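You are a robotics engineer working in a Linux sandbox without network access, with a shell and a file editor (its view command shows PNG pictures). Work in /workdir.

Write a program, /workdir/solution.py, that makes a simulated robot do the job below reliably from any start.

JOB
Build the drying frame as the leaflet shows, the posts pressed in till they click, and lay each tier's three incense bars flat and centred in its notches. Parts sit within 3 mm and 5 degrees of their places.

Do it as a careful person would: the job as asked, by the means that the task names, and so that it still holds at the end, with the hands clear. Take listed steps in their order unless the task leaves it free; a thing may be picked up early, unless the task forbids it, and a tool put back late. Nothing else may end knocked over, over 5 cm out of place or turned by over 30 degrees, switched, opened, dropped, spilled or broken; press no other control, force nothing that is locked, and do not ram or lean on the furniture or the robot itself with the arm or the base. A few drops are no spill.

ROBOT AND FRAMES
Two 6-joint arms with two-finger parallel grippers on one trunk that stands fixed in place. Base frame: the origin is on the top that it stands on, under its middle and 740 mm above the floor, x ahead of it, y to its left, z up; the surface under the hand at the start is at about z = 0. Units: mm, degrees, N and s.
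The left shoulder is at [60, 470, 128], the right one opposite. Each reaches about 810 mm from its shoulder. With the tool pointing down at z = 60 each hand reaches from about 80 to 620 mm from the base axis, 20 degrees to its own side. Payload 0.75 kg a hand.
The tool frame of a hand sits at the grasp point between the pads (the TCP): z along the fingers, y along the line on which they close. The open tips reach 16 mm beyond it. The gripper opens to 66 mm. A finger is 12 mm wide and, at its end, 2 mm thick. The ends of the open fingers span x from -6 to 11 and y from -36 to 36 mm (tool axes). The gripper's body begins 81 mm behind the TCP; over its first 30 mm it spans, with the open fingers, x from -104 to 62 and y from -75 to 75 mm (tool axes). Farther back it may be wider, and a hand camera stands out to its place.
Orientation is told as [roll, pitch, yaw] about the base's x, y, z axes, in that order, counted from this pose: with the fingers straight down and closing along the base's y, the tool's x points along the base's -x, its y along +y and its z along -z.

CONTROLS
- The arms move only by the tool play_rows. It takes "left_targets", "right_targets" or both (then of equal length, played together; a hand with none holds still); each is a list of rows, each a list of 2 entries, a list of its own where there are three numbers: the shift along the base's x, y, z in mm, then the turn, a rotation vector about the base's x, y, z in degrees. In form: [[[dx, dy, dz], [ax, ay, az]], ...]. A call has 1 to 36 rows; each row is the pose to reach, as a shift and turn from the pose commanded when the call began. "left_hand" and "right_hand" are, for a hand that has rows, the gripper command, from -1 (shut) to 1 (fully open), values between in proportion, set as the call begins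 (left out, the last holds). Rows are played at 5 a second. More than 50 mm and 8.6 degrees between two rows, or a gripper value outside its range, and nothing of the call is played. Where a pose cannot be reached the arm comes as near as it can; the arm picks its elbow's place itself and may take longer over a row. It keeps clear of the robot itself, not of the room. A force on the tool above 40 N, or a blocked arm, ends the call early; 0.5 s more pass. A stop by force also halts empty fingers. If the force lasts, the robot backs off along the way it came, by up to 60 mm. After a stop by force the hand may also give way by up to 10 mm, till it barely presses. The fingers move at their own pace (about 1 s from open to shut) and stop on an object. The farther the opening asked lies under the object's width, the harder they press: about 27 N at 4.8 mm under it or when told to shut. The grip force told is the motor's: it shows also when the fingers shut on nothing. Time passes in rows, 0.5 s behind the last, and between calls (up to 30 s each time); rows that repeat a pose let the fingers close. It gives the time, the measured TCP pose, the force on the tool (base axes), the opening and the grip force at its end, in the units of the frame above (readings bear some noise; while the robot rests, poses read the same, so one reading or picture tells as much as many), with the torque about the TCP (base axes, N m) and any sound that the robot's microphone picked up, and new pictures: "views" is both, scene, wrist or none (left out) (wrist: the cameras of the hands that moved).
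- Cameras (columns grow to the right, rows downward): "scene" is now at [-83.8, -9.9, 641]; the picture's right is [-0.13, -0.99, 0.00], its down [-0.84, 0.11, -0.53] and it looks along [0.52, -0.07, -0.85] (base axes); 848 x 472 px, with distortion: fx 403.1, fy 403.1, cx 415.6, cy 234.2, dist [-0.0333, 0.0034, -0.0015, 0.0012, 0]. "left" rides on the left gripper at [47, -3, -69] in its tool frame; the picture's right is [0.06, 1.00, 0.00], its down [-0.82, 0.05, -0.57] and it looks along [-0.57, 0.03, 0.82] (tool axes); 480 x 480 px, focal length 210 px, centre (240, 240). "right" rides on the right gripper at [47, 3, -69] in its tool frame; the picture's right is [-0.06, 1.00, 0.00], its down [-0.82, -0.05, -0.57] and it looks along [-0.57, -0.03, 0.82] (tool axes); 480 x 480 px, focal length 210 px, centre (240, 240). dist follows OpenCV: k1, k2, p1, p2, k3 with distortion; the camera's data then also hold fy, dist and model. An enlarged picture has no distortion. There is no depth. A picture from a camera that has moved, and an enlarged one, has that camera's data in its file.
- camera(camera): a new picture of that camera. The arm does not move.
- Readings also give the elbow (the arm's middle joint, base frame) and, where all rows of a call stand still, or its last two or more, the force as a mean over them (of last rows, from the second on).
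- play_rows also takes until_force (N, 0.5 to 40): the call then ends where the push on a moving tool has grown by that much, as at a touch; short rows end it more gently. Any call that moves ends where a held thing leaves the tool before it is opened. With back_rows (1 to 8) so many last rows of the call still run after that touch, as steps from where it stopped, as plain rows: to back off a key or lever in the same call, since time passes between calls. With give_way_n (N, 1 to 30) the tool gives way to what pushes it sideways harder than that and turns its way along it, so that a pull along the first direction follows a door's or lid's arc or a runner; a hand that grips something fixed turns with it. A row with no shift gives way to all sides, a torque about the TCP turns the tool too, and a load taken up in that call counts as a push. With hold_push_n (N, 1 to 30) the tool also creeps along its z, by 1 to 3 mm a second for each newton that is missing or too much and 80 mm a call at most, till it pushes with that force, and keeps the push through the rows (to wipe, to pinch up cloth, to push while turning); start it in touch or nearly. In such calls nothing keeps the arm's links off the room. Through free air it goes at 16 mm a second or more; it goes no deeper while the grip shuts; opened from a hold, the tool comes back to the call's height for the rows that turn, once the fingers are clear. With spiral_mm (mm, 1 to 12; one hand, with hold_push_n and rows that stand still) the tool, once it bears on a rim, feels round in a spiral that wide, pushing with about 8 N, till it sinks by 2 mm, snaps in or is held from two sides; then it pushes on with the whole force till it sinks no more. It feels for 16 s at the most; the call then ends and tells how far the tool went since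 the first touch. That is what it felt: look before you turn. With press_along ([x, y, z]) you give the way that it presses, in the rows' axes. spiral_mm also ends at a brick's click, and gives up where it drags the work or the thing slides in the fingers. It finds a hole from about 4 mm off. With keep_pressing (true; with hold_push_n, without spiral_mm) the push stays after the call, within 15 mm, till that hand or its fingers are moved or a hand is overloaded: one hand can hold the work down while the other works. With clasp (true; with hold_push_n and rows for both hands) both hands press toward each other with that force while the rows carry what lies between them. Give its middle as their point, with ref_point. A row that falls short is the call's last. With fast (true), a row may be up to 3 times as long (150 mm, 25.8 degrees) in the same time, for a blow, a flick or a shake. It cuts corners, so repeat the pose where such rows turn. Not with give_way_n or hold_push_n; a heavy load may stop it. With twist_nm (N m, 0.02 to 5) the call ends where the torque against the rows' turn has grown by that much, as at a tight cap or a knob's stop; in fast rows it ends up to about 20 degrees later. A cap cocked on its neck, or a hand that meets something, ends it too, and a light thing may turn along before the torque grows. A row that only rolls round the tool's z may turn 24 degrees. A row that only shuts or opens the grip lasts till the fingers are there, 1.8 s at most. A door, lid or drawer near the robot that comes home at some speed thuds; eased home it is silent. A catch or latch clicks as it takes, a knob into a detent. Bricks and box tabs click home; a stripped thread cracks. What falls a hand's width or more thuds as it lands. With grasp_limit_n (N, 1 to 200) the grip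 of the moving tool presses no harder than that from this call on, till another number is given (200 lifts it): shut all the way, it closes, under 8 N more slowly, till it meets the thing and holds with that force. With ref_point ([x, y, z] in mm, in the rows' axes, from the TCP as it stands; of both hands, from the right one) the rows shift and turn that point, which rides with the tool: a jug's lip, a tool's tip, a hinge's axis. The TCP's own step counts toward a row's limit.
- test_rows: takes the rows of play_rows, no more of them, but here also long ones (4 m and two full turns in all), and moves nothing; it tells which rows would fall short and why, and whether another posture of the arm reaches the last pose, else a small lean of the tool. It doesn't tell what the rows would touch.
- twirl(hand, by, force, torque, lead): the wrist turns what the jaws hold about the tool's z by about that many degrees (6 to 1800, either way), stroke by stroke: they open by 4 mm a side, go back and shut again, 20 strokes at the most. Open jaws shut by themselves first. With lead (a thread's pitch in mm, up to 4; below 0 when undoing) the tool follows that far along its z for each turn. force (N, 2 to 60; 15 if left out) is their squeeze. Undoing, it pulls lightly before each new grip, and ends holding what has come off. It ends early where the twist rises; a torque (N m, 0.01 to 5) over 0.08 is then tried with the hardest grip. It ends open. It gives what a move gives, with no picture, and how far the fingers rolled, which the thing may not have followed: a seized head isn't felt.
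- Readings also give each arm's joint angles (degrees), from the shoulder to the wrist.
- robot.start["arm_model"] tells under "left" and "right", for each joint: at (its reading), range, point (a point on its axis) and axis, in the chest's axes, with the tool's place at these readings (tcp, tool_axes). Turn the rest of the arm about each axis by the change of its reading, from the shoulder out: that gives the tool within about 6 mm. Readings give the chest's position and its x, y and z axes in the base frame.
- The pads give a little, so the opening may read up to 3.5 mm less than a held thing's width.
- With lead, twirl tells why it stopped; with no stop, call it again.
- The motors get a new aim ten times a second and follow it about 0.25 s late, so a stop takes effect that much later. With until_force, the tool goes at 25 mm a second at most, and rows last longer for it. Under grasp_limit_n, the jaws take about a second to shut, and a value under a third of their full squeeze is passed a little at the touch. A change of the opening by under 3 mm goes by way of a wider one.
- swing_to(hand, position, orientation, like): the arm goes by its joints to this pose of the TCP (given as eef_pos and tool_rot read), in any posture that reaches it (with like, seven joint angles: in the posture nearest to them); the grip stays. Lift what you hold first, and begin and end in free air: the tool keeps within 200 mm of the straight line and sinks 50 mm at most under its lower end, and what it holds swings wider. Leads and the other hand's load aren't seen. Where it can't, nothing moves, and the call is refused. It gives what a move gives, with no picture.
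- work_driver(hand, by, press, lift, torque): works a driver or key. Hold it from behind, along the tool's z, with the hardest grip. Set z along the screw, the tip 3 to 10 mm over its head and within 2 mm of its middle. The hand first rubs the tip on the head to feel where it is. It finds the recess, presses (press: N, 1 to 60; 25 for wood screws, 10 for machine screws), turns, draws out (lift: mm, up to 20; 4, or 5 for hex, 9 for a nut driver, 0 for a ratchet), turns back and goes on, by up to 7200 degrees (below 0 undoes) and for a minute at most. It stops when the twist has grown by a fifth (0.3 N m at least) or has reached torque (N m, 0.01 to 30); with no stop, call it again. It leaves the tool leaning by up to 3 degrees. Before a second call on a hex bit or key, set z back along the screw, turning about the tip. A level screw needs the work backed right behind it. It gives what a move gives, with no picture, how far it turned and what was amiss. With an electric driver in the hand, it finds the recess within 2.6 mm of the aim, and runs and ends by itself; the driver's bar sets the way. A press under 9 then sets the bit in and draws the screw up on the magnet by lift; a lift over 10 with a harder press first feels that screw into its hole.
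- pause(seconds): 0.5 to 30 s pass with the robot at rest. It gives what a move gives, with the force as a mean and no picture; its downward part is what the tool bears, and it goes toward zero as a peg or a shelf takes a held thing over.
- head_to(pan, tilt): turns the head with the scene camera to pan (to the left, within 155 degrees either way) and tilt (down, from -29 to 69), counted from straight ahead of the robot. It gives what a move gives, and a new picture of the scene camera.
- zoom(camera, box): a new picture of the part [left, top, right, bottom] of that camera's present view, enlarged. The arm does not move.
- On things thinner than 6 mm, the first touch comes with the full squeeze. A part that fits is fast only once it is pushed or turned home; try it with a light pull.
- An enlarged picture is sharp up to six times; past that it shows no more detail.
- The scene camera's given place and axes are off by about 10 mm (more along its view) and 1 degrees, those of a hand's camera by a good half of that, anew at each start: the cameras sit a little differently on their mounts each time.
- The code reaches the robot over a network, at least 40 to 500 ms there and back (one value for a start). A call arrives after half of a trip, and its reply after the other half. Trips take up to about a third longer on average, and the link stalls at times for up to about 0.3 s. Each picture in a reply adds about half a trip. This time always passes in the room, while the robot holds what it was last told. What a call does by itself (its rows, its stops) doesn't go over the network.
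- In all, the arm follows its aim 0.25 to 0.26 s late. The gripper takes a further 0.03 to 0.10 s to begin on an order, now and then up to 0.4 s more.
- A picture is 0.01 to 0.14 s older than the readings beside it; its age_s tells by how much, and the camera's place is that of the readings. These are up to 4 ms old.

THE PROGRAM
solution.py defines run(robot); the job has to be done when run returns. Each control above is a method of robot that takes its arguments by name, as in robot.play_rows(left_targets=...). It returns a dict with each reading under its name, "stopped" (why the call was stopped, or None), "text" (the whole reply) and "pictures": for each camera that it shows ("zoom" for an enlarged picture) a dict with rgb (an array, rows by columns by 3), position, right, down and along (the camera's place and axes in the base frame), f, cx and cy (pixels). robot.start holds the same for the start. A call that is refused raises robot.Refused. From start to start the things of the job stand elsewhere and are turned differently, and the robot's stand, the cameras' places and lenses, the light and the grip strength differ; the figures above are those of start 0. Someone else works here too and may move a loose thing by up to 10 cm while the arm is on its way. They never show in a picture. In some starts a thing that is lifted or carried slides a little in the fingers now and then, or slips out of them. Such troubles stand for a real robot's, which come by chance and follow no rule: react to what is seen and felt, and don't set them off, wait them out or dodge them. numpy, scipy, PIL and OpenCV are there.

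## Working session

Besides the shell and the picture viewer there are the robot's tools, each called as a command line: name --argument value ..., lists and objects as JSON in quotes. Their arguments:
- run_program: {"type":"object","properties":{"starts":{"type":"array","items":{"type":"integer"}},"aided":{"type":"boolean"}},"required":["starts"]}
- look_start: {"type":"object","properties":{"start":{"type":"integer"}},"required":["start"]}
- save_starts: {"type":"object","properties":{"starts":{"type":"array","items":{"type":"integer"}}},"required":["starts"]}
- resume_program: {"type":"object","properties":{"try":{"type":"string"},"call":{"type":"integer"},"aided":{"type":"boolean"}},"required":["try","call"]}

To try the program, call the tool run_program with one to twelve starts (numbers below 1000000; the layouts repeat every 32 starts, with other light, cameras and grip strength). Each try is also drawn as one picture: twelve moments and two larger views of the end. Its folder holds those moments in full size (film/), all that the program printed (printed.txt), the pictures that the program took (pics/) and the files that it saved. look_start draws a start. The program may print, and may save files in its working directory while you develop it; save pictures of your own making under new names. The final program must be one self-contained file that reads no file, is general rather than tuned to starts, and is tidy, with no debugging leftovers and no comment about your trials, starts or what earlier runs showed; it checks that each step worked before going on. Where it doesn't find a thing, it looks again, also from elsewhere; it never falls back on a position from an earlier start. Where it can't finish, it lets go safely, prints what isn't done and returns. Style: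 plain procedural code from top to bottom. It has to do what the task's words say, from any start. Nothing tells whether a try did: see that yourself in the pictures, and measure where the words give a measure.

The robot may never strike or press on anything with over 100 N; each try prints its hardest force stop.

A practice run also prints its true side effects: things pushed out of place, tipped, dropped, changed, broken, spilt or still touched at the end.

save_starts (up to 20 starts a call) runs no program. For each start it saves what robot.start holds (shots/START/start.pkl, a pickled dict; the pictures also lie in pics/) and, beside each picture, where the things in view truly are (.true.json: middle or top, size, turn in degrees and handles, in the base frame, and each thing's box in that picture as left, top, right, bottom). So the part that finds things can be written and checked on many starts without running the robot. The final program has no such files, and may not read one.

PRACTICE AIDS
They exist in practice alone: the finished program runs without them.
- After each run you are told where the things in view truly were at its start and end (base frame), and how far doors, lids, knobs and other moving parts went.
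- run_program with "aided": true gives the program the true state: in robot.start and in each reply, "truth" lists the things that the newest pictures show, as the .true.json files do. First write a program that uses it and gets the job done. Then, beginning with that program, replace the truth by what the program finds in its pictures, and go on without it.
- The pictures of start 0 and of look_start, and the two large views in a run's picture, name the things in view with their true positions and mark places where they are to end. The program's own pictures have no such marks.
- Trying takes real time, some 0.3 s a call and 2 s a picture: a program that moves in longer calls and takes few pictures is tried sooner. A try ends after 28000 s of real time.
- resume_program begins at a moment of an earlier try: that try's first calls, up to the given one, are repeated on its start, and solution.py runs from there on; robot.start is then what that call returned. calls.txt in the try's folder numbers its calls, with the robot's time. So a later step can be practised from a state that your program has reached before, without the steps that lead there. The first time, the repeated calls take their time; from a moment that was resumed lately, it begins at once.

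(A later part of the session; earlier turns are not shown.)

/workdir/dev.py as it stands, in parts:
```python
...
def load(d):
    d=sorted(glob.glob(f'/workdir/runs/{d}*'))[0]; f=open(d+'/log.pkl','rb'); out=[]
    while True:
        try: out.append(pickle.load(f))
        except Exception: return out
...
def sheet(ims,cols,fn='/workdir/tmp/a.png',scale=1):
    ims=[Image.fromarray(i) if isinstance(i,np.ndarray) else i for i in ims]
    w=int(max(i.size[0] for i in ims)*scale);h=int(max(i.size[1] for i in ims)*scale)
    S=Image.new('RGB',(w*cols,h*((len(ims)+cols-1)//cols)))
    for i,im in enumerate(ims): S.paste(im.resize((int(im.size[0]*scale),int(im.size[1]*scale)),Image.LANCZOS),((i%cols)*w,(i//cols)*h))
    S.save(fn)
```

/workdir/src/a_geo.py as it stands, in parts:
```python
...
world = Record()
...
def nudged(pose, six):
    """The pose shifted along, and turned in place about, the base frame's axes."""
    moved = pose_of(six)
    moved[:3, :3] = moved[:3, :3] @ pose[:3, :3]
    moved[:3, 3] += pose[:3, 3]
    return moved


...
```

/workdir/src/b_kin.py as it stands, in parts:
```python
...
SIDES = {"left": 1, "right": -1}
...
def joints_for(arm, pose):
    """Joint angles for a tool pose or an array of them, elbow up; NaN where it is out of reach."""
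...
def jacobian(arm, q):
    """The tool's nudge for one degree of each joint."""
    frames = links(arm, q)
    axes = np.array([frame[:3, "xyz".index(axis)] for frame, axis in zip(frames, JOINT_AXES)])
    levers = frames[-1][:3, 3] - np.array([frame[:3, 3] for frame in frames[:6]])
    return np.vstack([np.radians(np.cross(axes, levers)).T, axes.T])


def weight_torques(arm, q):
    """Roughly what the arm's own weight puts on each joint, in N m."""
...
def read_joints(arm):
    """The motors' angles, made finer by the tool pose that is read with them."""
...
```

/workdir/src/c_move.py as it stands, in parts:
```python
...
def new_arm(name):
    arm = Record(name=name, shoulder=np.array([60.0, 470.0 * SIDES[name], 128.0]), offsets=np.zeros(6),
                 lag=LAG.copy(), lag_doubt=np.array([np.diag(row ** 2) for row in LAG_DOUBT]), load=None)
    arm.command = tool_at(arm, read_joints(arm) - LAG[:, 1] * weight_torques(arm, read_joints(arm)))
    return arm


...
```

```bash
cd /workdir && cat src/f_find.py src/g_plan.py
```

```text
# ---------------------------------------------------------------- finding the things

NEEDED = {"base": 1, "holder": 1, "post": 4, "rail": 6, "green": 3, "red": 3, "yellow": 3}
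HOLDER_SEATS = [shift(x, 0, 51) @ turn("y", -90) for x in (-69.75, -23.25, 23.25, 69.75)]
CELL = 3.5
PLAN = np.stack(np.meshgrid(np.arange(-190, 820, CELL), np.arange(-680, 680, CELL), indexing="ij"), -1)


def things_of(kind):
    return [thing for thing in world.things if thing.kind == kind]


def parts_of(things):
    return [(SHAPES[thing.kind], thing.pose) for thing in things]


def without(things, *left_out):
    return [thing for thing in things if not any(thing is other for other in left_out)]


def corners_of(part, pose):
    return carry(pose, CORNERS * part.size / 2)


def level_doubt(pose, slide, spin, rise=0.0, tilt=0.0):
    """A doubt given along the table's axes, turned into the frame of the pose."""
    return np.kron(np.eye(2), pose[:3, :3].T) * [slide, slide, rise, tilt, tilt, spin]


def levelled(view, found, model):
    """The pose found, slid along the line of sight to the height of the model pose and given its tilt."""
    eye = view.eye.pose[:3, 3]
    ray = found[:3, 3] - eye
    pose = turn("z", gap(model, found)[5]) @ model
    pose[:3, 3] = eye + ray * (model[2, 3] - eye[2]) / ray[2]
    return pose


def from_above(view, mask, height, outside=0.0):
    """A mask of the picture as it lies on the plan of the table, at that height."""
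    pixels = project(view, np.dstack([PLAN, np.full(PLAN.shape[:2], height)])).astype(np.float32)
    return cv2.remap(mask.astype(np.float32), pixels, None, cv2.INTER_LINEAR, borderValue=outside)


def covered_by(view, parts):
    mask = np.zeros(view.size[::-1], np.uint8)
    for part, pose in parts:
        corners = corners_of(part, pose)
        if ((corners - view.eye.pose[:3, 3]) @ view.eye.pose[:3, 2]).min() > 5:
            cv2.fillConvexPoly(mask, cv2.convexHull(project(view, corners).round().astype(np.int32)), 1)
    return cv2.dilate(mask, np.ones((3, 3))) > 0


def filled(view, part, pose, others):
    """How much of the part's length has its colour in the picture, and how much of that length is in sight."""
    spine = carry(pose, np.outer(np.linspace(-0.46, 0.46, 24), [part.size[0], 0, 0]))
    pixels = project(view, spine)[None]
    free = ((pixels[0] > 0) & (pixels[0] < view.size - 1)).all(1)
    free &= ~hidden(view.eye.pose[:3, 3], spine, blocks_of(parts_of(others)))
    free &= colour_at(view, view.layers, COLOURS.index("robot"), pixels)[0] < 0.5
    own = colour_at(view, view.layers, COLOURS.index(part.colour), pixels)[0] > 0.4
    return own[free].sum() / max(free.sum(), 1), free.mean()


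def likely_places(view, part, roll, count):
    """The poses on the table where the most unexplained colour lies in the shape of the part."""
    length, width, height = np.abs(turn("x", roll)[:3, :3] @ part.size)
    known = covered_by(view, parts_of(world.things))
    own = from_above(view, view.masks[part.colour] & ~known, height / 2) * world.table
    unseen = from_above(view, view.masks["robot"] | known, height / 2, outside=1) * world.table
    near = cv2.dilate(own, np.ones((15, 15))) > 0.5
    cells = np.argwhere(near & (own + unseen > 0.5))
    cells = cells[::len(cells) // 5000 + 1]
    if not len(cells):
        return []
    along, across = (np.linspace(-1, 1, int(side / 14) + 2) for side in (length, width))
    inside = np.array([(u * (length / 2 - 4), v * (width / 2 - 4)) for u in along for v in across])
    around = np.array([(u, v) for u in along for v in (-1, 1)] + [(u, v * 0.5) for u in (-1, 1) for v in across])
    around = around * (np.array([length, width]) / 2 + height / 2 + 5)

    def mean_over(image, points, angle):
        return sample(image, (cells[:, None] + points @ turn("z", angle)[:2, :2].T / CELL)[..., ::-1]).mean(1)

    angles, evidence = np.arange(0, 180, 4), own + 0.3 * unseen
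    scores = np.array([mean_over(evidence, inside, angle) - mean_over(own, around, angle) for angle in angles])
    best, angles, points, places = scores.max(0), angles[scores.argmax(0)], PLAN[tuple(cells.T)], []
    while len(places) < count and best.max() > 0.42:
        top = np.argmax(best)
        level = turn("z", angles[top])
        places.append(shift(*points[top], height / 2) @ level @ turn("x", roll))
        best[(np.abs((points - points[top]) @ level[:2, :2]) < [0.8 * length, width]).all(1)] = 0
    return places


def test_place(view, kind, pose, doubt, others):
    """Fits a thing near a pose. Its score is high only if both its edges and its colour are there."""
    body = guess(pose, doubt, [(SHAPES[kind], np.eye(4))])
    fit([view], [body], parts_of(others))
    colour, body.in_sight = filled(view, SHAPES[kind], body.pose, others)
    body.score = body.match[0] * colour ** 2
    return body


def overlaps(kind, pose):
    """Whether a thing in this pose would lie within a known one."""
    spine = carry(pose, np.outer(np.linspace(-0.45, 0.45, 25), [SHAPES[kind].size[0], 0, 0]))
    return any((np.abs(carry(inv(thing.pose), spine)) < SHAPES[thing.kind].size / 2).all(1).mean() > 0.25
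               for thing in world.things)


def add_thing(kind, pose):
    world.things.append(Record(kind=kind, pose=pose, slot=None))


def lacking(kind):
    return NEEDED[kind] - len(things_of(kind))


def find_seated_posts(view):
    for pose in [holder.pose @ seat for holder in things_of("holder") for seat in HOLDER_SEATS]:
        if lacking("post") and not overlaps("post", pose):
            body = test_place(view, "post", pose, level_doubt(pose, 2, 0, 0.5, 1), world.things)
            dbg("seat", body.pose[:3, 3], body.match, body.score, body.in_sight)  #D
            if body.score > 0.3:
                add_thing("post", body.pose)


def find_lying(view, kind):
    for pose in likely_places(view, SHAPES[kind], 0, lacking(kind) + 3) if lacking(kind) else []:
        if lacking(kind) and not overlaps(kind, pose):
            body = test_place(view, kind, pose, level_doubt(pose, 5, 3, 8, 0.5), world.things)
            dbg("place", kind, body.pose[:3, 3], heading(body.pose), body.match, body.score, body.in_sight)  #D
            if body.score > 0.5:
                add_thing(kind, levelled(view, body.pose, pose))


def find_missing(view):
    """Adds the things that the view shows and that are not known yet."""
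    find_lying(view, "base")
    find_lying(view, "holder")
    find_seated_posts(view)
    for kind in ("rail", *TIERS):
        find_lying(view, kind)


def find_table(view):
    """Measures the blue table top; the walls stand at its far and right edges."""
    blue = PLAN[cv2.morphologyEx(from_above(view, view.masks["table"], 0), cv2.MORPH_OPEN, np.ones((9, 9))) > 0.5]
    if len(blue) < 5000:
        raise Trouble("the table is not in sight")
    low, high = np.percentile(blue, [0.1, 99.9], axis=0)
    world.far, world.right = high[0], min(low[1], -585)
    world.table = ((PLAN > low) & (PLAN < high)).all(-1).astype(np.float32)


def find_leaflet(view):
    """The foot of the leaflet, which leans against the far wall behind the base: x and both ends in y."""
    x, y = world.base.pose[:2, 3]
    paper = from_above(view, ~np.any(list(view.masks.values()), 0), 0)
    paper = cv2.morphologyEx(paper, cv2.MORPH_OPEN, np.ones((3, 3))) > 0.5
    cells = PLAN[paper & (PLAN[..., 0] > x + 95) & (PLAN[..., 0] < world.far - 100) & (np.abs(PLAN[..., 1] - y) < 330)]
    if len(cells) < 300:
        return world.far - 205, y - 270, y + 270
    foot = np.percentile(cells[:, 0], 1)
    low, high = np.percentile(cells[cells[:, 0] < foot + 45, 1], [1, 99])
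    return foot - 3, min(low - 8, high - 420), max(high + 8, low + 420)


# ---------------------------------------------------------------- keeping clear of things

FAR_ENOUGH, TRAVEL_ROOM, WORK_ROOM = 30.0, 20.0, 3.0
# Slices of a finger: x range, thickness, z range.
FINGER = [(-4, 10, 4, 10, 16), (-8, 11, 7.5, 2, 10), (-13, 14, 13, -10, 2), (-22, 20, 18, -30, -10),
          (-32, 28, 24, -55, -30), (-32, 28, 26, -81, -55)]
# Boxes of the arm: the frame they ride on and two opposite corners.
ARM_BOXES = [(1, (-25, -36, 130), (75, 36, 315)), (2, (-30, -30, 0), (30, 30, 285)),
             (6, (-116, -24, -140), (-28, 24, -81)), (6, (-28, -76, -111), (28, 76, -81)),
             (6, (28, -13, -111), (63, 13, -68)), (6, (-38, -38, -228), (38, 38, -111))]


def box(low, high, pose=np.eye(4)):
    low, high = np.array(low, float), np.array(high, float)
    return pose @ shift(*(low + high) / 2), np.abs(high - low) / 2


def arm_boxes(arm, path, width, load=None):
    """The arm's boxes all along a path; load is a held (shape, pose in the tool frame)."""
    frames = links(arm, np.atleast_2d(path))
    boxes = [(frame, *box(low, high)) for frame, low, high in ARM_BOXES]
    boxes += [(6, *box((x0, side * width / 2, z0), (x1, side * (width / 2 + thick), z1)))
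              for side in (-1, 1) for x0, x1, thick, z0, z1 in FINGER]
    if load:
        boxes.append((6, load[1], load[0].size / 2))
    return np.stack([frames[frame] @ pose for frame, pose, _ in boxes], 1), np.array([half for *_, half in boxes])


def obstacles(arm, *left_out):
    """All the boxes that this arm has to keep clear of."""
    foot, low, high = world.leaflet
    boxes = [box((-400, -900, -50), (900, 900, -1.5)), box((world.far, -900, 0), (1200, 900, 900)),
             box((-400, -1000, 0), (900, world.right, 900)),
             box((0, low, 0), (80, high, 320), shift(foot) @ turn("y", 29)),
             box((-36, -36, 0), (36, 36, 800)), box((-52, -52, 0), (52, 52, 20))]
    for each in world.arms:
        x, y, z = each.shoulder
        boxes += [box((x - 92, y - 92, 0), (x + 92, y + 92, 25)), box((x - 58, y - 58, 0), (x + 58, y + 58, z + 35))]
        if each is not arm:
            poses, halves = arm_boxes(each, each.rest, 66)
            boxes += zip(poses[0], halves)
    boxes += [(pose, part.size / 2) for part, pose in parts_of(without(world.things, *left_out))]
    return np.array([pose for pose, _ in boxes]), np.array([half for _, half in boxes])


def separation(pose_a, half_a, pose_b, half_b):
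    """For pairs of boxes: the widest gap between them along any of their separating axes."""
    a, b = np.swapaxes(pose_a[:, :3, :3], 1, 2), np.swapaxes(pose_b[:, :3, :3], 1, 2)
    axes = unit(np.concatenate([a, b, np.cross(a[:, :, None], b[:, None]).reshape(-1, 9, 3) + 1e-6], 1))
    spans = np.abs(axes @ pose_a[:, :3, :3]) @ half_a[..., None] + np.abs(axes @ pose_b[:, :3, :3]) @ half_b[..., None]
    return (np.abs(axes @ (pose_b[:, :3, 3:] - pose_a[:, :3, 3:])) - spans).max((1, 2))


def room_along(arm, path, width, around, load=None):
    """The room that the arm has at each point of a path; below zero where it cannot be."""
    path = np.atleast_2d(path)
    possible = ((path > JOINT_LOW) & (path < JOINT_HIGH)).all(1)
    possible[1:] &= np.abs(np.diff(path, axis=0)).max(1) < 25
    poses, halves = arm_boxes(arm, np.nan_to_num(path), width, load)
    room = np.where(possible, FAR_ENOUGH, -1.0)
    spans, other_spans = ((np.abs(p[..., :3, :3]) @ h[..., None])[..., 0] for p, h in ((poses, halves), around))
    apart = np.abs(poses[:, :, None, :3, 3] - around[0][:, :3, 3]) - spans[:, :, None] - other_spans
    point, own, other = np.nonzero(apart.max(-1) < FAR_ENOUGH)
    gaps = separation(poses[point, own], halves[own], around[0][other], around[1][other])
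    np.minimum.at(room, point, gaps)
    point, link, own = np.array(np.meshgrid(range(len(path)), [0, 1], [2, 3, len(halves) - 1])).reshape(3, -1)
    np.minimum.at(room, point, 3 * separation(poses[point, link], halves[link], poses[point, own], halves[own]))
    return room


def way_out(arm, pose, width, around, load=None):
    """The shortest straight path from a tool pose into the open, or None."""
    here = joints_for(arm, pose)
    least = min(WORK_ROOM, room_along(arm, here, width, around, load)[0] - 0.3)
    home, up = unit((arm.shoulder - pose[:3, 3]) * [1, 1, 0]), np.array([0, 0, 1.0])
    paths = []
    for way in unit([up, -pose[:3, 2], up + 0.5 * home, up + 1.5 * home, 0.3 * up + home]):
        path = tool_line(arm, pose, shift(*200 * way) @ pose)
        room = room_along(arm, path, width, around, load)
        ends = np.flatnonzero((room > TRAVEL_ROOM + 2) & (np.minimum.accumulate(room) > max(least, 0)))
        if len(ends):
            paths.append(path[:ends[0] + 1])
            if ends[0] < 5:
                break
    return min(paths, key=len) if paths else None


def way_between(arm, start, end, width, around, load=None):
    """A path through the open between two joint positions: direct, or else by way of one or two others."""
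    def free(one, other):
        return room_along(arm, joint_line(one, other), width, around, load).min() >= least

    least = min(TRAVEL_ROOM, room_along(arm, [start], width, around, load)[0] - 1)
    if free(start, end):
        return joint_line(start, end)
    random = np.random.default_rng(0)
    vias = start + (end - start) * random.uniform(0, 1, (600, 1))
    vias += (random.normal(size=(600, 6)) * [20, 20, 25, 25, 30, 40] - [0, 15, 0, 0, 0, 0]) * random.uniform(0.2, 1.5, (600, 1))
    vias = [via for via in vias if room_along(arm, via, width, around, load)[0] >= FAR_ENOUGH]
    weights = np.array([2, 2, 1.5, 1, 1, 0.7])
    vias.sort(key=lambda via: norm((via - start) * weights) + norm((via - end) * weights))
    firsts, lasts = [], []
    for via in vias:
        firsts += [via] if free(start, via) else []
        lasts += [via] if free(via, end) else []
        for first, last in [(a, b) for a in firsts for b in lasts if a is via or b is via][::-1][:12]:
            if free(first, last):
                return np.vstack([joint_line(start, first), joint_line(first, last), joint_line(last, end)])
    raise Trouble("there is no free way for the arm")


def load_of(arm):
    return (SHAPES[arm.load.kind], arm.in_hand) if arm.load else None


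def run_path(arm, path, step=30.0):
    """Follows a path that should be free, and makes sure that the arm has got to its end."""
    stopped = follow(arm, path, step)
    if stopped:
        raise Trouble(f"the {arm.name} arm was stopped: {stopped}")
    if norm(gap(tool(arm), tool_at(arm, path[-1]))[:3]) > 15:
        raise Trouble(f"the {arm.name} arm fell short")


def go_to(arm, pose):
    """Takes the tool out into the open, across, and in to the pose."""
    width, around, load = opening(arm), obstacles(arm), load_of(arm)
    leave, enter = (way_out(arm, end, width, around, load) for end in (tool(arm), pose))
    if leave is None:
        leave = tool_line(arm, tool(arm), shift(z=40) @ tool(arm))
        leave = np.vstack([joints(arm), leave[~np.isnan(leave).any(1)]])
    if enter is None:
        raise Trouble("there is no free way to that place")
    across = way_between(arm, leave[-1], enter[-1], width, around, load)
    arm.parked = False
    if len(leave) > 3:
        run_path(arm, leave, 14)
    if len(enter) > 3:
        run_path(arm, np.vstack([leave[-4:][len(leave) > 3 and 3:], across]))
        run_path(arm, enter[::-1], 14)
    else:
        run_path(arm, np.vstack([leave[-4:][len(leave) > 3 and 3:], across, enter[::-1]]))


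def park(*arms):
    for arm in arms:
        if not arm.parked:
            go_to(arm, tool_at(arm, arm.rest))
            arm.parked = True


def settle(arm, pose, point=(0, 0, 0), within=0.8, tries=4):
    """Brings the tool to a nearby pose, till a point that it carries is that close to its goal."""
    for _ in range(tries):
        if norm(carry(tool(arm), [point]) - carry(pose, [point])) < within and norm(gap(tool(arm), pose)[3:]) < 0.5:
            return
        path = tool_line(arm, tool(arm), pose)
        if np.isnan(path).any():
            raise Trouble("the place is out of reach")
        run_path(arm, path, 12)
```

```bash
cd /workdir && cat src/h_cal.py src/z_run.py build.py dev_head.py dev.py t19.py cmp.py
```

```text
# ---------------------------------------------------------------- calibration

# The unknowns: for each arm six joint offsets and six of its camera's mount, then x, y and turn of the base.
CALIBRATION_DOUBT = np.array(2 * [2, 1.5, 1.5, 3, 2, 2.5, 4, 4, 4, 0.4, 0.4, 0.4] + [25, 25, 2.5])


def built_mount(arm):
    side = -SIDES[arm.name]
    return shift(47, 2.8 * side, -67.8) @ turn("z", 3.45 * side) @ turn("y", -35.1) @ turn("z", 90)


def calibrated(values, arm, base):
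    """The joint offsets, camera mount and base pose that these values stand for."""
    own = values[:12] if arm is world.arms[0] else values[12:24]
    return own[:6], built_mount(arm) @ pose_of(own[6:]), base @ pose_of([*values[24:26], 0, 0, 0, values[26]])


def expected_eye(values, shot, base):
    """Where the camera of a shot should be, seen from the tool or from the base."""
    offsets, mount, base = calibrated(values, shot.arm, base)
    return mount if shot.joints is None else inv(base) @ tool_at(shot.arm, shot.joints + offsets) @ mount


def eye_slopes(values, shot, base):
    eye = expected_eye(values, shot, base)
    return eye, np.array([six_of(inv(eye) @ expected_eye(values + 0.01 * step, shot, base)) / 0.01
                          for step in np.eye(len(values))]).T


def measure_eye(shot, values, spread, base):
    """Finds the camera's pose in a shot, starting from what is known so far."""
    eye, slopes = eye_slopes(values, shot, base)
    doubt = np.linalg.cholesky(1.5 * slopes @ spread @ slopes.T + np.diag([2, 2, 2, 0.3, 0.3, 0.3]) ** 2)
    shot.view.eye = guess(eye, doubt)
    body = guess(np.eye(4), np.zeros(6), [(shot.part, np.eye(4))])
    certainty = fit([shot.view], [body])[6:, 6:] - 0.999 * np.eye(6)
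    play_in_joints = [0.3, 0.3, 0.3, 0.05, 0.05, 0.05] if shot.joints is None else [0.7, 0.7, 0.7, 0.12, 0.12, 0.12]
    shot.weight = inv(2 * doubt @ inv(certainty) @ doubt.T + np.diag(play_in_joints) ** 2)
    shot.eye, shot.good = shot.view.eye.pose, body.match[0] > 0.6 and body.shown[0] > 25
    dbg("eye", shot.arm.name, shot.joints is None, six_of(inv(eye) @ shot.eye), body.match, body.shown)  #D
    shot.body = body  #D


def solve_calibration(values, shots, base):
    for _ in range(2):
        certainty = np.diag(CALIBRATION_DOUBT ** -2)
        pull = -certainty @ values
        for shot in [shot for shot in shots if shot.good]:
            eye, slopes = eye_slopes(values, shot, base)
            miss = six_of(inv(eye) @ shot.eye)
            weight = shot.weight / (1 + (len(shots) > 6) * (miss @ shot.weight @ miss) / 40)
            certainty += slopes.T @ weight @ slopes
            pull += slopes.T @ weight @ miss
        values = values + np.linalg.solve(certainty, pull)
    return values, inv(certainty)


def viewpoints(arm, count):
    """Tool poses from which the hand's camera sees the base, as different in their joints as can be."""
    random, around, choices = np.random.default_rng(1), obstacles(arm), []
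    inward = -45 * SIDES[arm.name]
    for _ in range(400):
        pose = (turn("z", inward + random.uniform(-70, 70)) @ turn("y", -random.uniform(0, 50))
                @ turn("z", random.choice([0, 180, 180]) + random.uniform(-50, 50)) @ DOWN)
        sight = (pose @ arm.mount)[:3, :3] @ unit([0, -0.35, 1])
        pose[:3, 3] = world.base.pose[:3, 3] - random.uniform(230, 300) * sight - pose[:3, :3] @ arm.mount[:3, 3]
        q = joints_for(arm, pose)
        if sight[2] < -0.7 and q[2] > 35 and q[4] > 25 and abs(q[5]) < 150 and pose[2, 3] > 150:
            wobbles = [joints_for(arm, shift(*25 * way) @ pose) for way in ([0, 0, -1] * np.ones(3), np.eye(3)[0])]
            if min(room_along(arm, each, 66, around)[0] for each in [q] + wobbles) >= FAR_ENOUGH:
                choices.append(q)
    chosen = choices[:1]
    while 0 < len(chosen) < min(count, len(choices)):
        chosen.append(max(choices, key=lambda q: min(norm((q - other) * [2, 2, 1, 1, 1, 0.6]) for other in chosen)))
    return [tool_at(arm, q) for q in sorted(chosen, key=lambda q: q[5] * SIDES[arm.name])]


def calibrate_arms():
    """Shows each hand's camera the base from many sides and solves for the true joints, mounts and base."""
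    base, shots = world.base.pose, []
    values, spread = np.zeros(27), np.diag(CALIBRATION_DOUBT ** 2)
    for arm in world.arms:
        for number, pose in enumerate(viewpoints(arm, 7)):
            go_to(arm, pose)
            set_grip(arm, (66, 30)[number % 2])
            view = hand_view(arm)
            for q, part in ((None, finger_shape(opening(arm))), (read_joints(arm), SHAPES["base"])):
                shots.append(Record(arm=arm, view=view, joints=q, part=part))
                measure_eye(shots[-1], values, spread, base)
            values, spread = solve_calibration(values, shots, base)
            arm.offsets, arm.mount, _ = calibrated(values, arm, base)
        park(arm)
    for shot in shots:
        measure_eye(shot, values, spread, base)
    values, spread = solve_calibration(values, shots, base)
    for arm in world.arms:
        arm.offsets, arm.mount, world.base.pose = calibrated(values, arm, base)
        if sum(shot.good for shot in shots if shot.arm is arm and shot.joints is not None) < 4:
            raise Trouble(f"the {arm.name} camera does not find the base")
    dbg("calibration", values, np.sqrt(np.diag(spread)), "base", world.base.pose[:3, 3], heading(world.base.pose))  #D
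    world.shots = shots  #D


def calibrate_scene(doubt):
    """Finds the scene camera's true pose from an enlarged picture of the base."""
    view = scene_view(corners_of(SHAPES["base"], world.base.pose) + CORNERS * [30, 30, 0], doubt)
    body = test_place(view, "base", world.base.pose, np.zeros(6), without(world.things, world.base))
    dbg("scene camera", six_of(inv(view.eye.first) @ view.eye.pose), body.match)  #D
    if body.match[0] < 0.6:
        raise Trouble("the base is not where it was")
    correction = inv(view.eye.first) @ view.eye.pose
    world.scene_error = world.scene_error @ correction
    world.scene.eye = guess(world.scene.eye.pose @ correction, np.zeros(6))


# ---------------------------------------------------------------- the job

def wake_up(robot):
    world.robot, world.reading = robot, robot.start
    world.things, world.balance, world.scene_error = [], {}, np.eye(4)
    world.arms = [new_arm(name) for name in SIDES]
    for arm in world.arms:
        arm.mount, arm.parked = built_mount(arm), True
        arm.rest = joints_for(arm, shift(290, 400 * SIDES[arm.name], 275) @ DOWN)
        make_view(arm.name, robot.start["pictures"][arm.name], np.eye(4), np.zeros(6))
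        run_path(arm, joint_line(joints(arm), arm.rest))
    aim_head(0, 64)


def get_bearings():
    view = scene_view()
    find_table(view)
    find_missing(view)
    world.base = things_of("base")[0]
    world.base.pose = shift(*world.base.pose[:3, 3]) @ turn("z", (heading(world.base.pose) + 90) % 180 - 90)
    world.leaflet, world.right = find_leaflet(view), max(world.right, -600)
    dbg("room", world.far, world.right, world.leaflet)  #D
    calibrate_arms()
    world.things = [world.base]
    calibrate_scene([12, 12, 15, 1.2, 1.2, 1.2])
    view = scene_view()
    find_table(view)
    world.leaflet = find_leaflet(view)
    dbg("room", world.far, world.right, world.leaflet)  #D
    find_missing(view)


def run(robot):
    wake_up(robot)
    get_bearings()
    dbg([(t.kind, t.pose[:2, 3].round().tolist(), round(heading(t.pose))) for t in world.things])  #D
import sys,glob,re
"""python3 build.py final | dev [extra.py]"""
src=''.join(open(f).read() for f in sorted(glob.glob('src/*.py')))
if sys.argv[1]=='final':
    src=''.join(l for l in src.splitlines(True) if not re.search(r'#D$',l.rstrip()))
else:
    src+='\n'+open('dev_head.py').read()
    if len(sys.argv)>2: src+='\n'+open(sys.argv[2]).read()
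    src+='''
_run=run
def run(robot):
    t=_time.time()
    try: _run(_Tap(robot))
    except Exception:
        import traceback; dbg(traceback.format_exc()); raise
    finally: dbg('real',_time.time()-t,'cpu',_time.process_time())
'''
open('solution.py','w').write(src)
# ---- development harness
import pickle as _pickle, time as _time
np.set_printoptions(precision=2, suppress=True, linewidth=200)
_LOG=[]; _TXT=open('dbg.txt','w') if not globals().get('OFFLINE') else None
def dbg(*a):
    t=world.reading['time_s'] if hasattr(world,'reading') else 0
    s=' '.join(f'{x:.2f}' if isinstance(x,float) else str(x) for x in a)
    if _TXT: _TXT.write(f'[{len(_LOG)} {t}] {s}\n'); _TXT.flush()
    else: print(f'[{len(_LOG)} {t}] {s}')
class _Tap:
    def __init__(s,r):
        s.r=r; s.start=r.start; s.Refused=r.Refused; s.f=open('log.pkl','wb'); s.put('start',{},r.start)
    def put(s,n,k,r):
        r=dict(r); r['pictures']={c:dict(p,rgb=cv2.imencode('.png',p['rgb'],[cv2.IMWRITE_PNG_COMPRESSION,1])[1].tobytes()) for c,p in r.get('pictures',{}).items()}
        _pickle.dump((n,k,r),s.f); s.f.flush()
    def __getattr__(s,n):
        def call(**k):
            try: r=getattr(s.r,n)(**k)
            except s.Refused as e:
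                _LOG.append(n); s.put(n,k,{'refused':str(e)}); dbg('REFUSED',n,str(e)[:300]); raise
            _LOG.append(n); s.put(n,k,r)
            if r.get('stopped'): dbg('STOPPED',r['stopped'])
            if r.get('sound'): dbg('SOUND',r['sound'])
            return r
        return call
def paint(view,bodies,v=0,scale=1):
    im=cv2.resize(view.rgb,None,fx=scale,fy=scale,interpolation=cv2.INTER_CUBIC)
    for b in bodies:
        if v in getattr(b,'dots',{}):
            for u,g in zip(*b.dots[v]):
                u=(u+.5)*scale-.5; cv2.circle(im,(int(u[0]*8),int(u[1]*8)),6,(0,255,0) if g else (255,0,255),-1,cv2.LINE_AA,3)
    return im
import pickle,glob,sys,json
OFFLINE=True
exec(''.join(open(f).read() for f in sorted(glob.glob('/workdir/src/*.py')))+open('/workdir/dev_head.py').read())
from PIL import Image
def load(d):
    d=sorted(glob.glob(f'/workdir/runs/{d}*'))[0]; f=open(d+'/log.pkl','rb'); out=[]
    while True:
        try: out.append(pickle.load(f))
        except Exception: return out
def unpack(r):
    r=dict(r); r['pictures']={c:dict(p,rgb=cv2.imdecode(np.frombuffer(p['rgb'],np.uint8),1)) for c,p in r.get('pictures',{}).items()}; return r
def sheet(ims,cols,fn='/workdir/tmp/a.png',scale=1):
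    ims=[Image.fromarray(i) if isinstance(i,np.ndarray) else i for i in ims]
    w=int(max(i.size[0] for i in ims)*scale);h=int(max(i.size[1] for i in ims)*scale)
    S=Image.new('RGB',(w*cols,h*((len(ims)+cols-1)//cols)))
    for i,im in enumerate(ims): S.paste(im.resize((int(im.size[0]*scale),int(im.size[1]*scale)),Image.LANCZOS),((i%cols)*w,(i//cols)*h))
    S.save(fn)
exec(open('dev.py').read())
PAL={'table':(60,120,255),'green':(0,255,0),'pale':(255,200,0),'brown':(120,60,0),'red':(255,0,0),'grey':(90,90,90),'robot':(0,0,0)}
def labels(v):
    im=np.full(v.rgb.shape,255,np.uint8)
    for k,c in PAL.items(): im[v.masks[k]]=c
    return im
def views(run):
    L=load(run); world.balance={}; out=[]
    for h in SIDES: make_view(h,unpack(L[0][2])['pictures'][h],np.eye(4),np.zeros(6))
    for i,(n,k,r) in enumerate(L):
        if i and r.get('pictures'):
            for c,p in unpack(r)['pictures'].items(): out.append((i,k.get('camera',c),p))
    return out
if __name__=='__main__':
    ims=[]
    for run,ix in (('009_start13',(2,6)),('009_start4',(4,)),('009_start7',(8,))):
        V=views(run); make_view('scene',V[0][2],np.eye(4),np.zeros(6))
        for i in ix:
            j,c,p=V[i+1]; v=make_view(c,p,told_pose(p),np.zeros(6)); ims+=[v.rgb,labels(v)]; print(world.balance)
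    sheet(ims,4,scale=.8); ims=[]
    for run in ('009_start7','009_start4'):
        V=views(run); make_view('scene',V[0][2],np.eye(4),np.zeros(6)); j,c,p=V[-1]; v=make_view(c,p,told_pose(p),np.zeros(6)); ims+=[v.rgb,labels(v)]
    sheet(ims,2,'tmp/b.png',scale=.9)
import sys,glob,json,re,numpy as np
KN={'base':'base','rail':'rail','pine':'green','rose':'red','sandal':'yellow'}
for d in sorted(glob.glob(f'runs/{sys.argv[1]}_*')):
    s=d.split('start')[1]; tr=json.load(open(glob.glob(f'shots/{s}/pics/*scene*.true.json')[0])); tr=tr if isinstance(tr,list) else tr['things']
    l=[l for l in open(d+'/dbg.txt') if "('base'" in l][0]; T=eval(l.split('] ',1)[1]); o=[]
    for k,p,a in T:
        c=[(round(np.hypot(*(np.array(p)-x['centre'][:2]))),round((a-x['yaw']+90)%180-90)) for x in tr if any(n in x['name'] and b==k for n,b in KN.items())]
        o.append(f'{k[0]}{min(c) if c else p}')
    print(s,len(T),' '.join(o))
```

```bash
cd /workdir && ls runs/009_start4 runs/009_start4/pics | head -60; cat runs/009_start4/dbg.txt | cut -c1-200 | tail -40; cat runs/009_start4/calls.txt | tail -5; cat shots/4/pics/*scene*.true.json | head -c 1500
```

```text
runs/009_start4:
calls.txt
dbg.txt
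film
film.png
log.pkl
pics
printed.txt
solution.py

runs/009_start4/pics:
000_left.json
000_left.png
000_right.json
000_right.png
000_scene.json
000_scene.png
004_scene.json
004_scene.png
005_zoom.json
005_zoom.png
009_left.json
009_left.png
013_left.json
013_left.png
017_left.json
017_left.png
021_left.json
021_left.png
025_left.json
025_left.png
029_left.json
029_left.png
033_left.json
033_left.png
040_right.json
040_right.png
044_right.json
044_right.png
048_right.json
048_right.png
052_right.json
052_right.png
056_right.json
056_right.png
060_right.json
060_right.png
064_right.json
064_right.png
068_zoom.json
068_zoom.png
069_zoom.json
069_zoom.png
[50 163.6] eye left False [ 0.21 -0.73 -0.68 -0.18  0.01  0.04] [1.] [194.]
[50 163.6] eye right True [-0.16 -1.59 -1.02  0.05 -0.   -0.02] [0.44] [62.]
[50 163.6] eye right False [ 0.18 -0.39  0.12 -0.06  0.02 -0.13] [0.96] [185.]
[50 163.6] eye right True [-0.08  0.06 -0.35 -0.06 -0.   -0.01] [1.] [64.]
[50 163.6] eye right False [ 0.16 -0.18 -0.22 -0.04 -0.04 -0.01] [0.99] [145.]
[50 163.6] eye right True [-0.02 -0.07  0.23 -0.04 -0.   -0.02] [0.95] [64.]
[50 163.6] eye right False [ 0.12 -0.25 -0.23 -0.05  0.01  0.03] [0.92] [192.]
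[50 163.6] eye right True [-0.16 -1.72 -0.69  0.06 -0.   -0.  ] [0.39] [64.]
[50 163.6] eye right False [-0.15 -0.37 -0.39 -0.14 -0.01  0.05] [0.99] [185.]
[50 163.6] eye right True [-0.09 -0.06  0.26 -0.04  0.02 -0.07] [0.73] [64.]
[50 163.6] eye right False [ 0.12 -0.62 -0.03 -0.05 -0.05 -0.  ] [0.8] [176.]
[50 163.6] eye right True [-0.15 -1.68 -1.    0.06 -0.   -0.02] [0.38] [63.]
[50 163.6] eye right False [ 0.16 -0.58 -0.4  -0.08 -0.1   0.01] [0.91] [181.]
[50 163.6] eye right True [-0.13 -1.35 -1.07  0.04 -0.01  0.03] [0.47] [64.]
[50 163.6] eye right False [ 1.88 -1.48 -1.91 -0.42 -0.26  0.07] [0.99] [156.]
[50 163.6] calibration [-0.57 -0.02 -0.56 -0.4  -1.26 -2.2  -3.66  4.72 -4.93 -0.55  0.16  0.59 -0.01  0.22 -0.36 -1.9   1.73  2.72 -0.27  5.52 -1.29 -0.65 -0.15 -0.28 38.19 -7.39 -0.68] [0.1  0.15 0.
[51 163.6] scene camera [ -0.67 -14.11  10.92   1.41   0.27   0.63] [0.97]
[52 163.6] room 748.00 -648.50 (np.float64(538.5), np.float64(-275.0), np.float64(168.0))
[52 163.6] place holder [387.88 309.57   5.9 ] 9.80 [0.74] 0.68 1.00
[52 163.6] seat [314.81 294.64  63.  ] [0.93] 0.93 0.88
[52 163.6] seat [360.3  302.4   62.98] [0.97] 0.97 0.88
[52 163.6] seat [405.9  310.18  62.96] [0.99] 0.99 0.88
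[52 163.6] seat [451.46 317.88  62.93] [0.99] 0.99 0.88
[52 163.6] place rail [420.52 204.01  12.04] -2.67 [0.9] 0.90 1.00
[52 163.6] place rail [ 380.06 -190.84   14.52] 176.96 [0.96] 0.96 1.00
[52 163.6] place rail [ 412.97 -279.8    14.08] 7.67 [0.96] 0.96 1.00
[52 163.6] place rail [ 108.77 -179.74   17.17] 65.45 [0.96] 0.96 1.00
[52 163.6] place rail [417.47 149.22   7.96] -0.45 [0.94] 0.94 1.00
[52 163.6] place rail [424.64 104.03  10.07] 0.06 [0.9] 0.90 1.00
[52 163.6] place green [294.78 147.66  -2.36] 88.33 [0.78] 0.78 1.00
[52 163.6] place green [226.59 162.45  -0.66] 105.99 [0.6] 0.60 1.00
[52 163.6] place green [ 67.2  153.48  -0.01] 120.79 [0.64] 0.64 1.00
[52 163.6] place red [157.91   4.4    1.05] 98.09 [0.77] 0.77 1.00
[52 163.6] place red [246.17 -57.96   1.81] 88.79 [0.83] 0.83 1.00
[52 163.6] place red [279.76 -35.89   1.01] 87.82 [0.7] 0.70 1.00
[52 163.6] place yellow [ 469.87 -394.13    2.2 ] 1.82 [0.68] 0.68 1.00
[52 163.6] place yellow [ 190.21 -273.81    3.75] 76.87 [0.48] 0.48 1.00
[52 163.6] place yellow [ 293.54 -359.96    6.75] 100.31 [0.55] 0.55 1.00
[52 163.6] [('base', [417.0, -38.0], 3), ('holder', [383.0, 307.0], 10), ('post', [315.0, 295.0], 130), ('post', [360.0, 302.0], -86), ('post', [406.0, 310.0], -126), ('post', [451.0, 318.0], 168), ('
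[52 163.6] real 184.87 cpu 50.04
48 153.3 s play_rows
49 162.7 s play_rows
50 163.6 s play_rows
51 169.9 s zoom
52 170.7 s zoom
{"time_s": 0.0, "things": [{"name": "drying frame base", "centre": [416.0, -33.0, 12.0], "size": [200.0, 172.0, 24.0], "yaw": -87.0, "tilt": 0, "foot_top_z": [0.0, 24.0], "box": [380, 130, 497, 216]}, {"name": "notched rail", "centre": [419.0, 108.0, 14.0], "size": [148.0, 22.0, 28.0], "yaw": 0.0, "tilt": 0, "foot_top_z": [0.0, 28.0], "box": [349, 133, 368, 207]}, {"name": "notched rail", "centre": [381.0, -186.0, 14.0], "size": [148.0, 22.0, 28.0], "yaw": -2.0, "tilt": 0, "foot_top_z": [0.0, 28.0], "box": [511, 149, 533, 226]}, {"name": "fresh pine bar", "centre": [65.0, 154.0, 6.0], "size": [165.0, 15.0, 11.0], "yaw": -58.0, "tilt": 0, "foot_top_z": [0.0, 11.0], "box": [256, 333, 363, 403]}, {"name": "fresh pine bar", "centre": [223.0, 164.0, 6.0], "size": [165.0, 15.0, 11.0], "yaw": -73.0, "tilt": 0, "foot_top_z": [0.0, 11.0], "box": [266, 251, 367, 286]}, {"name": "fresh pine bar", "centre": [289.0, 149.0, 6.0], "size": [165.0, 15.0, 11.0], "yaw": -91.0, "tilt": 0, "foot_top_z": [0.0, 11.0], "box": [282, 227, 379, 239]}, {"name": "notched rail", "centre": [410.0, 152.0, 14.0], "size": [148.0, 22.0, 28.0], "yaw": 0.0, "tilt": 0, "foot_top_z": [0.0, 28.0], "box": [323, 137, 345, 212]}, {"name": "notched rail", "centre": [110.0, -178.0, 14.0], "size": [148.0, 22.0, 28.0], "yaw": 66.0, "tilt": 0, "foot_top_z": [0.0, 28.0], "box": [486, 306, 592, 365]}, {"name": "fresh rose bar", "centre": [155.0, 7.0, 6.0], "size": [165.0, 15.0, 11.0], "yaw": -83.0, "tilt": 0, "foot_top_z": [
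```

View /workdir/start0/pics/000_scene.png

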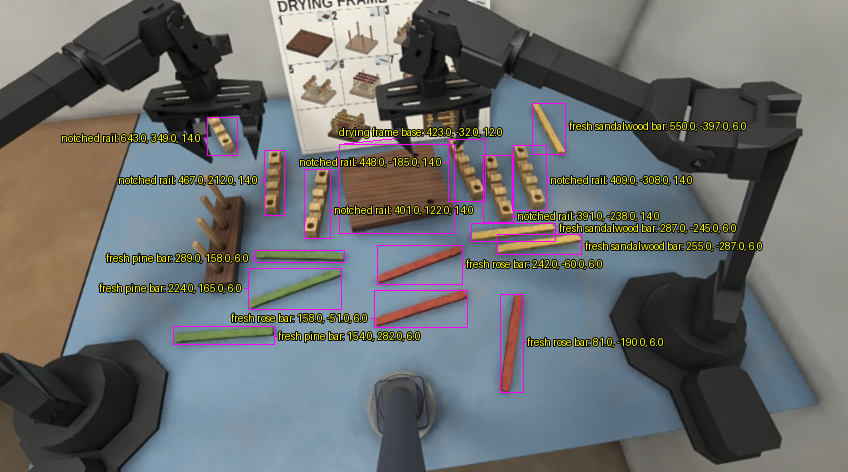

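```bash
cd /workdir && cat > t22.py <<'E'
exec(open('dev.py').read())
import glob
fs=sorted(glob.glob('runs/009_start4/pics/0*_right.png'))[1:]+sorted(glob.glob('runs/009_start4/pics/0*_left.png'))[1:2]
sheet([Image.open(f).convert('RGB') for f in fs],4,scale=.9)
E
python3 t22.py; ls runs/; ls runs/00[1-7]*/pics | head -80
```

```text
002_start1
003_start0
004_start0
005_start0
006_start0
006_start3
006_start7
007_start7
008_start0
009_start13
009_start19
009_start4
009_start7
runs/002_start1/pics:
000_left.json
000_left.png
000_right.json
000_right.png
000_scene.json
000_scene.png

runs/003_start0/pics:
000_left.json
000_left.png
000_right.json
000_right.png
000_scene.json
000_scene.png
001_left.json
001_left.png
001_right.json
001_right.png
001_scene.json
001_scene.png
002_scene.json
002_scene.png
003_zoom.json
003_zoom.png
004_zoom.json
004_zoom.png
005_zoom.json
005_zoom.png
006_zoom.json
006_zoom.png
007_zoom.json
007_zoom.png

runs/004_start0/pics:
000_left.json
000_left.png
000_right.json
000_right.png
000_scene.json
000_scene.png
002_scene.json
002_scene.png
003_zoom.json
003_zoom.png
004_zoom.json
004_zoom.png
005_zoom.json
005_zoom.png
006_zoom.json
006_zoom.png
007_zoom.json
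007_zoom.png
008_zoom.json
008_zoom.png
009_zoom.json
009_zoom.png
010_right.json
010_right.png
011_zoom.json
011_zoom.png
012_zoom.json
012_zoom.png
014_right.json
014_right.png
015_zoom.json
015_zoom.png
016_right.json
016_right.png
019_left.json
019_left.png
019_scene.json
019_scene.png
020_left.json
020_left.png
020_scene.json
020_scene.png
021_left.json
021_left.png
021_scene.json
```

View /workdir/tmp/a.png

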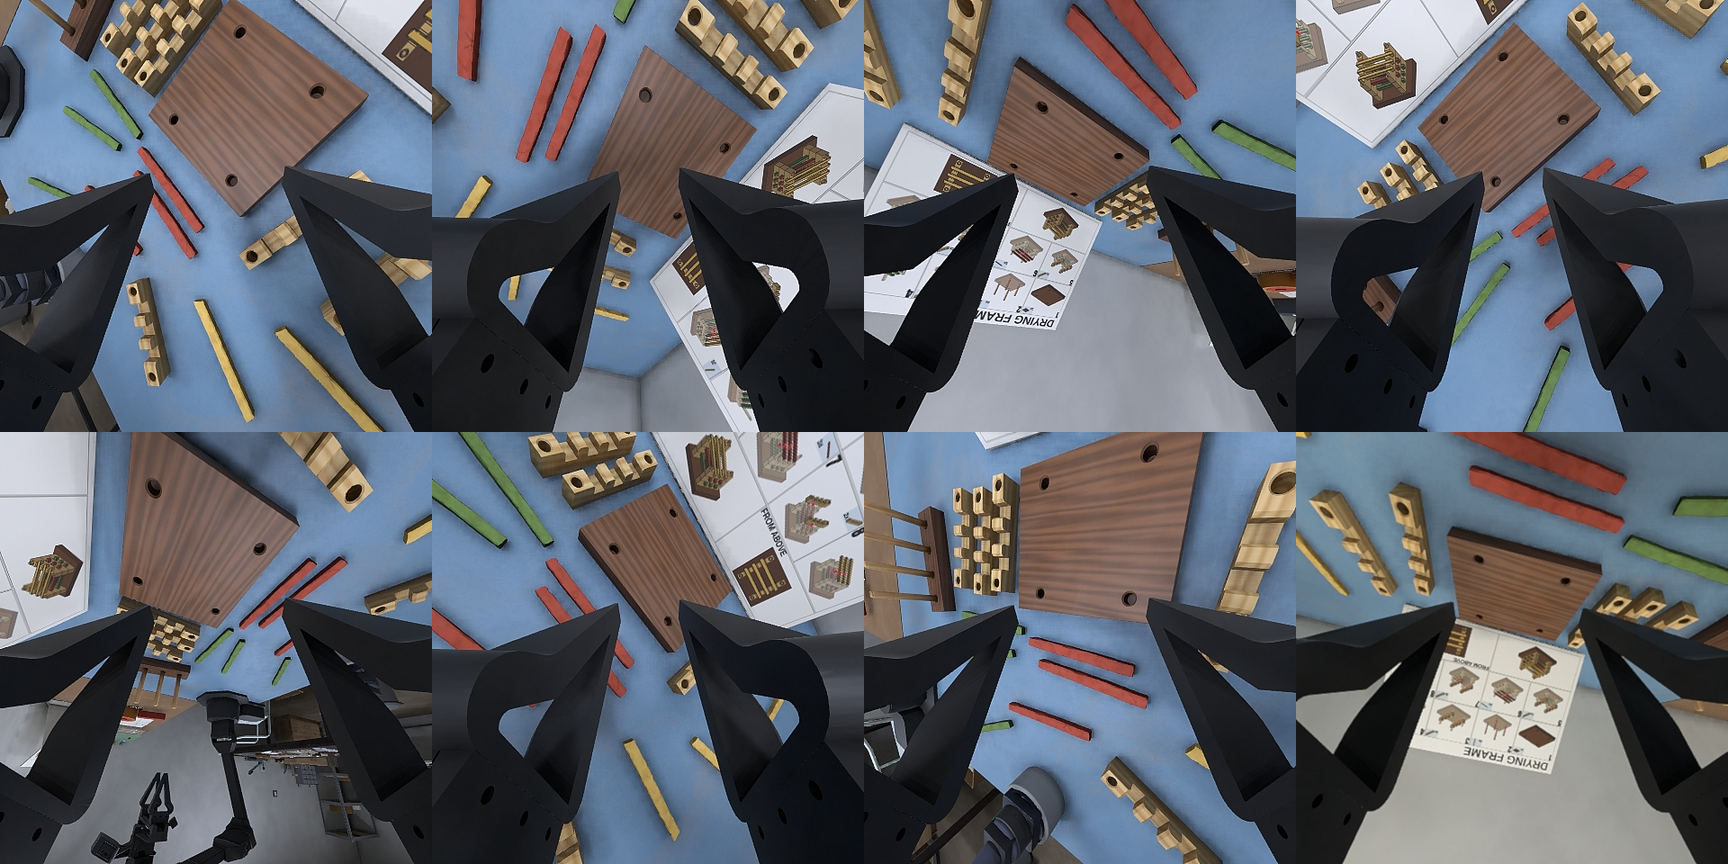

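```bash
cd /workdir && cat > t23.py <<'E'
exec(open('dev.py').read())
for run in ('009_start4','009_start13','009_start7'):
  L=load(run)
  print([k for k in L[1][2].keys()]) if run=='009_start4' else 0
  for name in SIDES:
    world.reading=L[0][2]; arm=new_arm(name); X=[];Y=[]
    for n,k,r in L[1:]:
        if n!='play_rows' or name+'_targets' not in k: continue
        arm.command=nudged(arm.command,np.ravel(k[name+'_targets'][-1])); world.reading=r
        q=read_joints(arm); qc=joints_for(arm,arm.command)
        J=jacobian(arm,q); w=np.r_[r[name+'_force'],r[name+'_wrist_torque']]
        tau=J[:3].T@w[:3]*180/np.pi/1000+J[3:].T@w[3:]
        X.append(np.c_[np.radians(q-qc),weight_torques(arm,q),np.ones(6)]); Y.append(tau)
    X=np.array(X);Y=np.array(Y); o=[]
    for j in range(6):
        c,*_=np.linalg.lstsq(X[:,j],Y[:,j],rcond=1e-6); o.append(f'K{j+1}={c[0]:.0f}({np.std(X[:,j]@c-Y[:,j]):.2f}/{np.std(Y[:,j]):.2f})')
    print(run,name,*o)
E
python3 t23.py
```

```text
['stopped', 'text', 'time_s', 'left_eef_pos', 'left_tool_rot', 'left_force', 'left_wrist_torque', 'left_width', 'left_finger_force', 'left_joint angles', 'left_elbow', 'right_eef_pos', 'right_tool_rot', 'right_force', 'right_wrist_torque', 'right_width', 'right_finger_force', 'right_joint angles', 'right_elbow', "left joints allow a turn about the tool's z of", 'chest position', 'chest axes', 'head pan, tilt', 'pictures']
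009_start4 left K1=2(0.29/0.29) K2=4(0.23/0.24) K3=42(0.26/0.33) K4=-3(0.10/0.10) K5=35(0.23/0.27) K6=-1(0.03/0.03)
009_start4 right K1=56(0.28/0.30) K2=36(0.27/0.31) K3=7(0.36/0.36) K4=-3(0.10/0.11) K5=19(0.22/0.23) K6=1(0.03/0.03)
009_start13 left K1=-28(0.23/0.23) K2=-5(0.29/0.30) K3=15(0.50/0.50) K4=7(0.08/0.09) K5=12(0.29/0.30) K6=1(0.03/0.03)
009_start13 right K1=92(0.27/0.28) K2=-4(0.20/0.21) K3=86(0.26/0.42) K4=2(0.10/0.11) K5=-13(0.27/0.30) K6=2(0.02/0.02)
009_start7 left K1=16(0.38/0.38) K2=6(0.29/0.30) K3=8(0.50/0.51) K4=-1(0.11/0.11) K5=46(0.30/0.37) K6=1(0.02/0.02)
009_start7 right K1=12(0.26/0.26) K2=8(0.27/0.27) K3=50(0.29/0.39) K4=4(0.08/0.08) K5=8(0.27/0.27) K6=-1(0.02/0.02)
```

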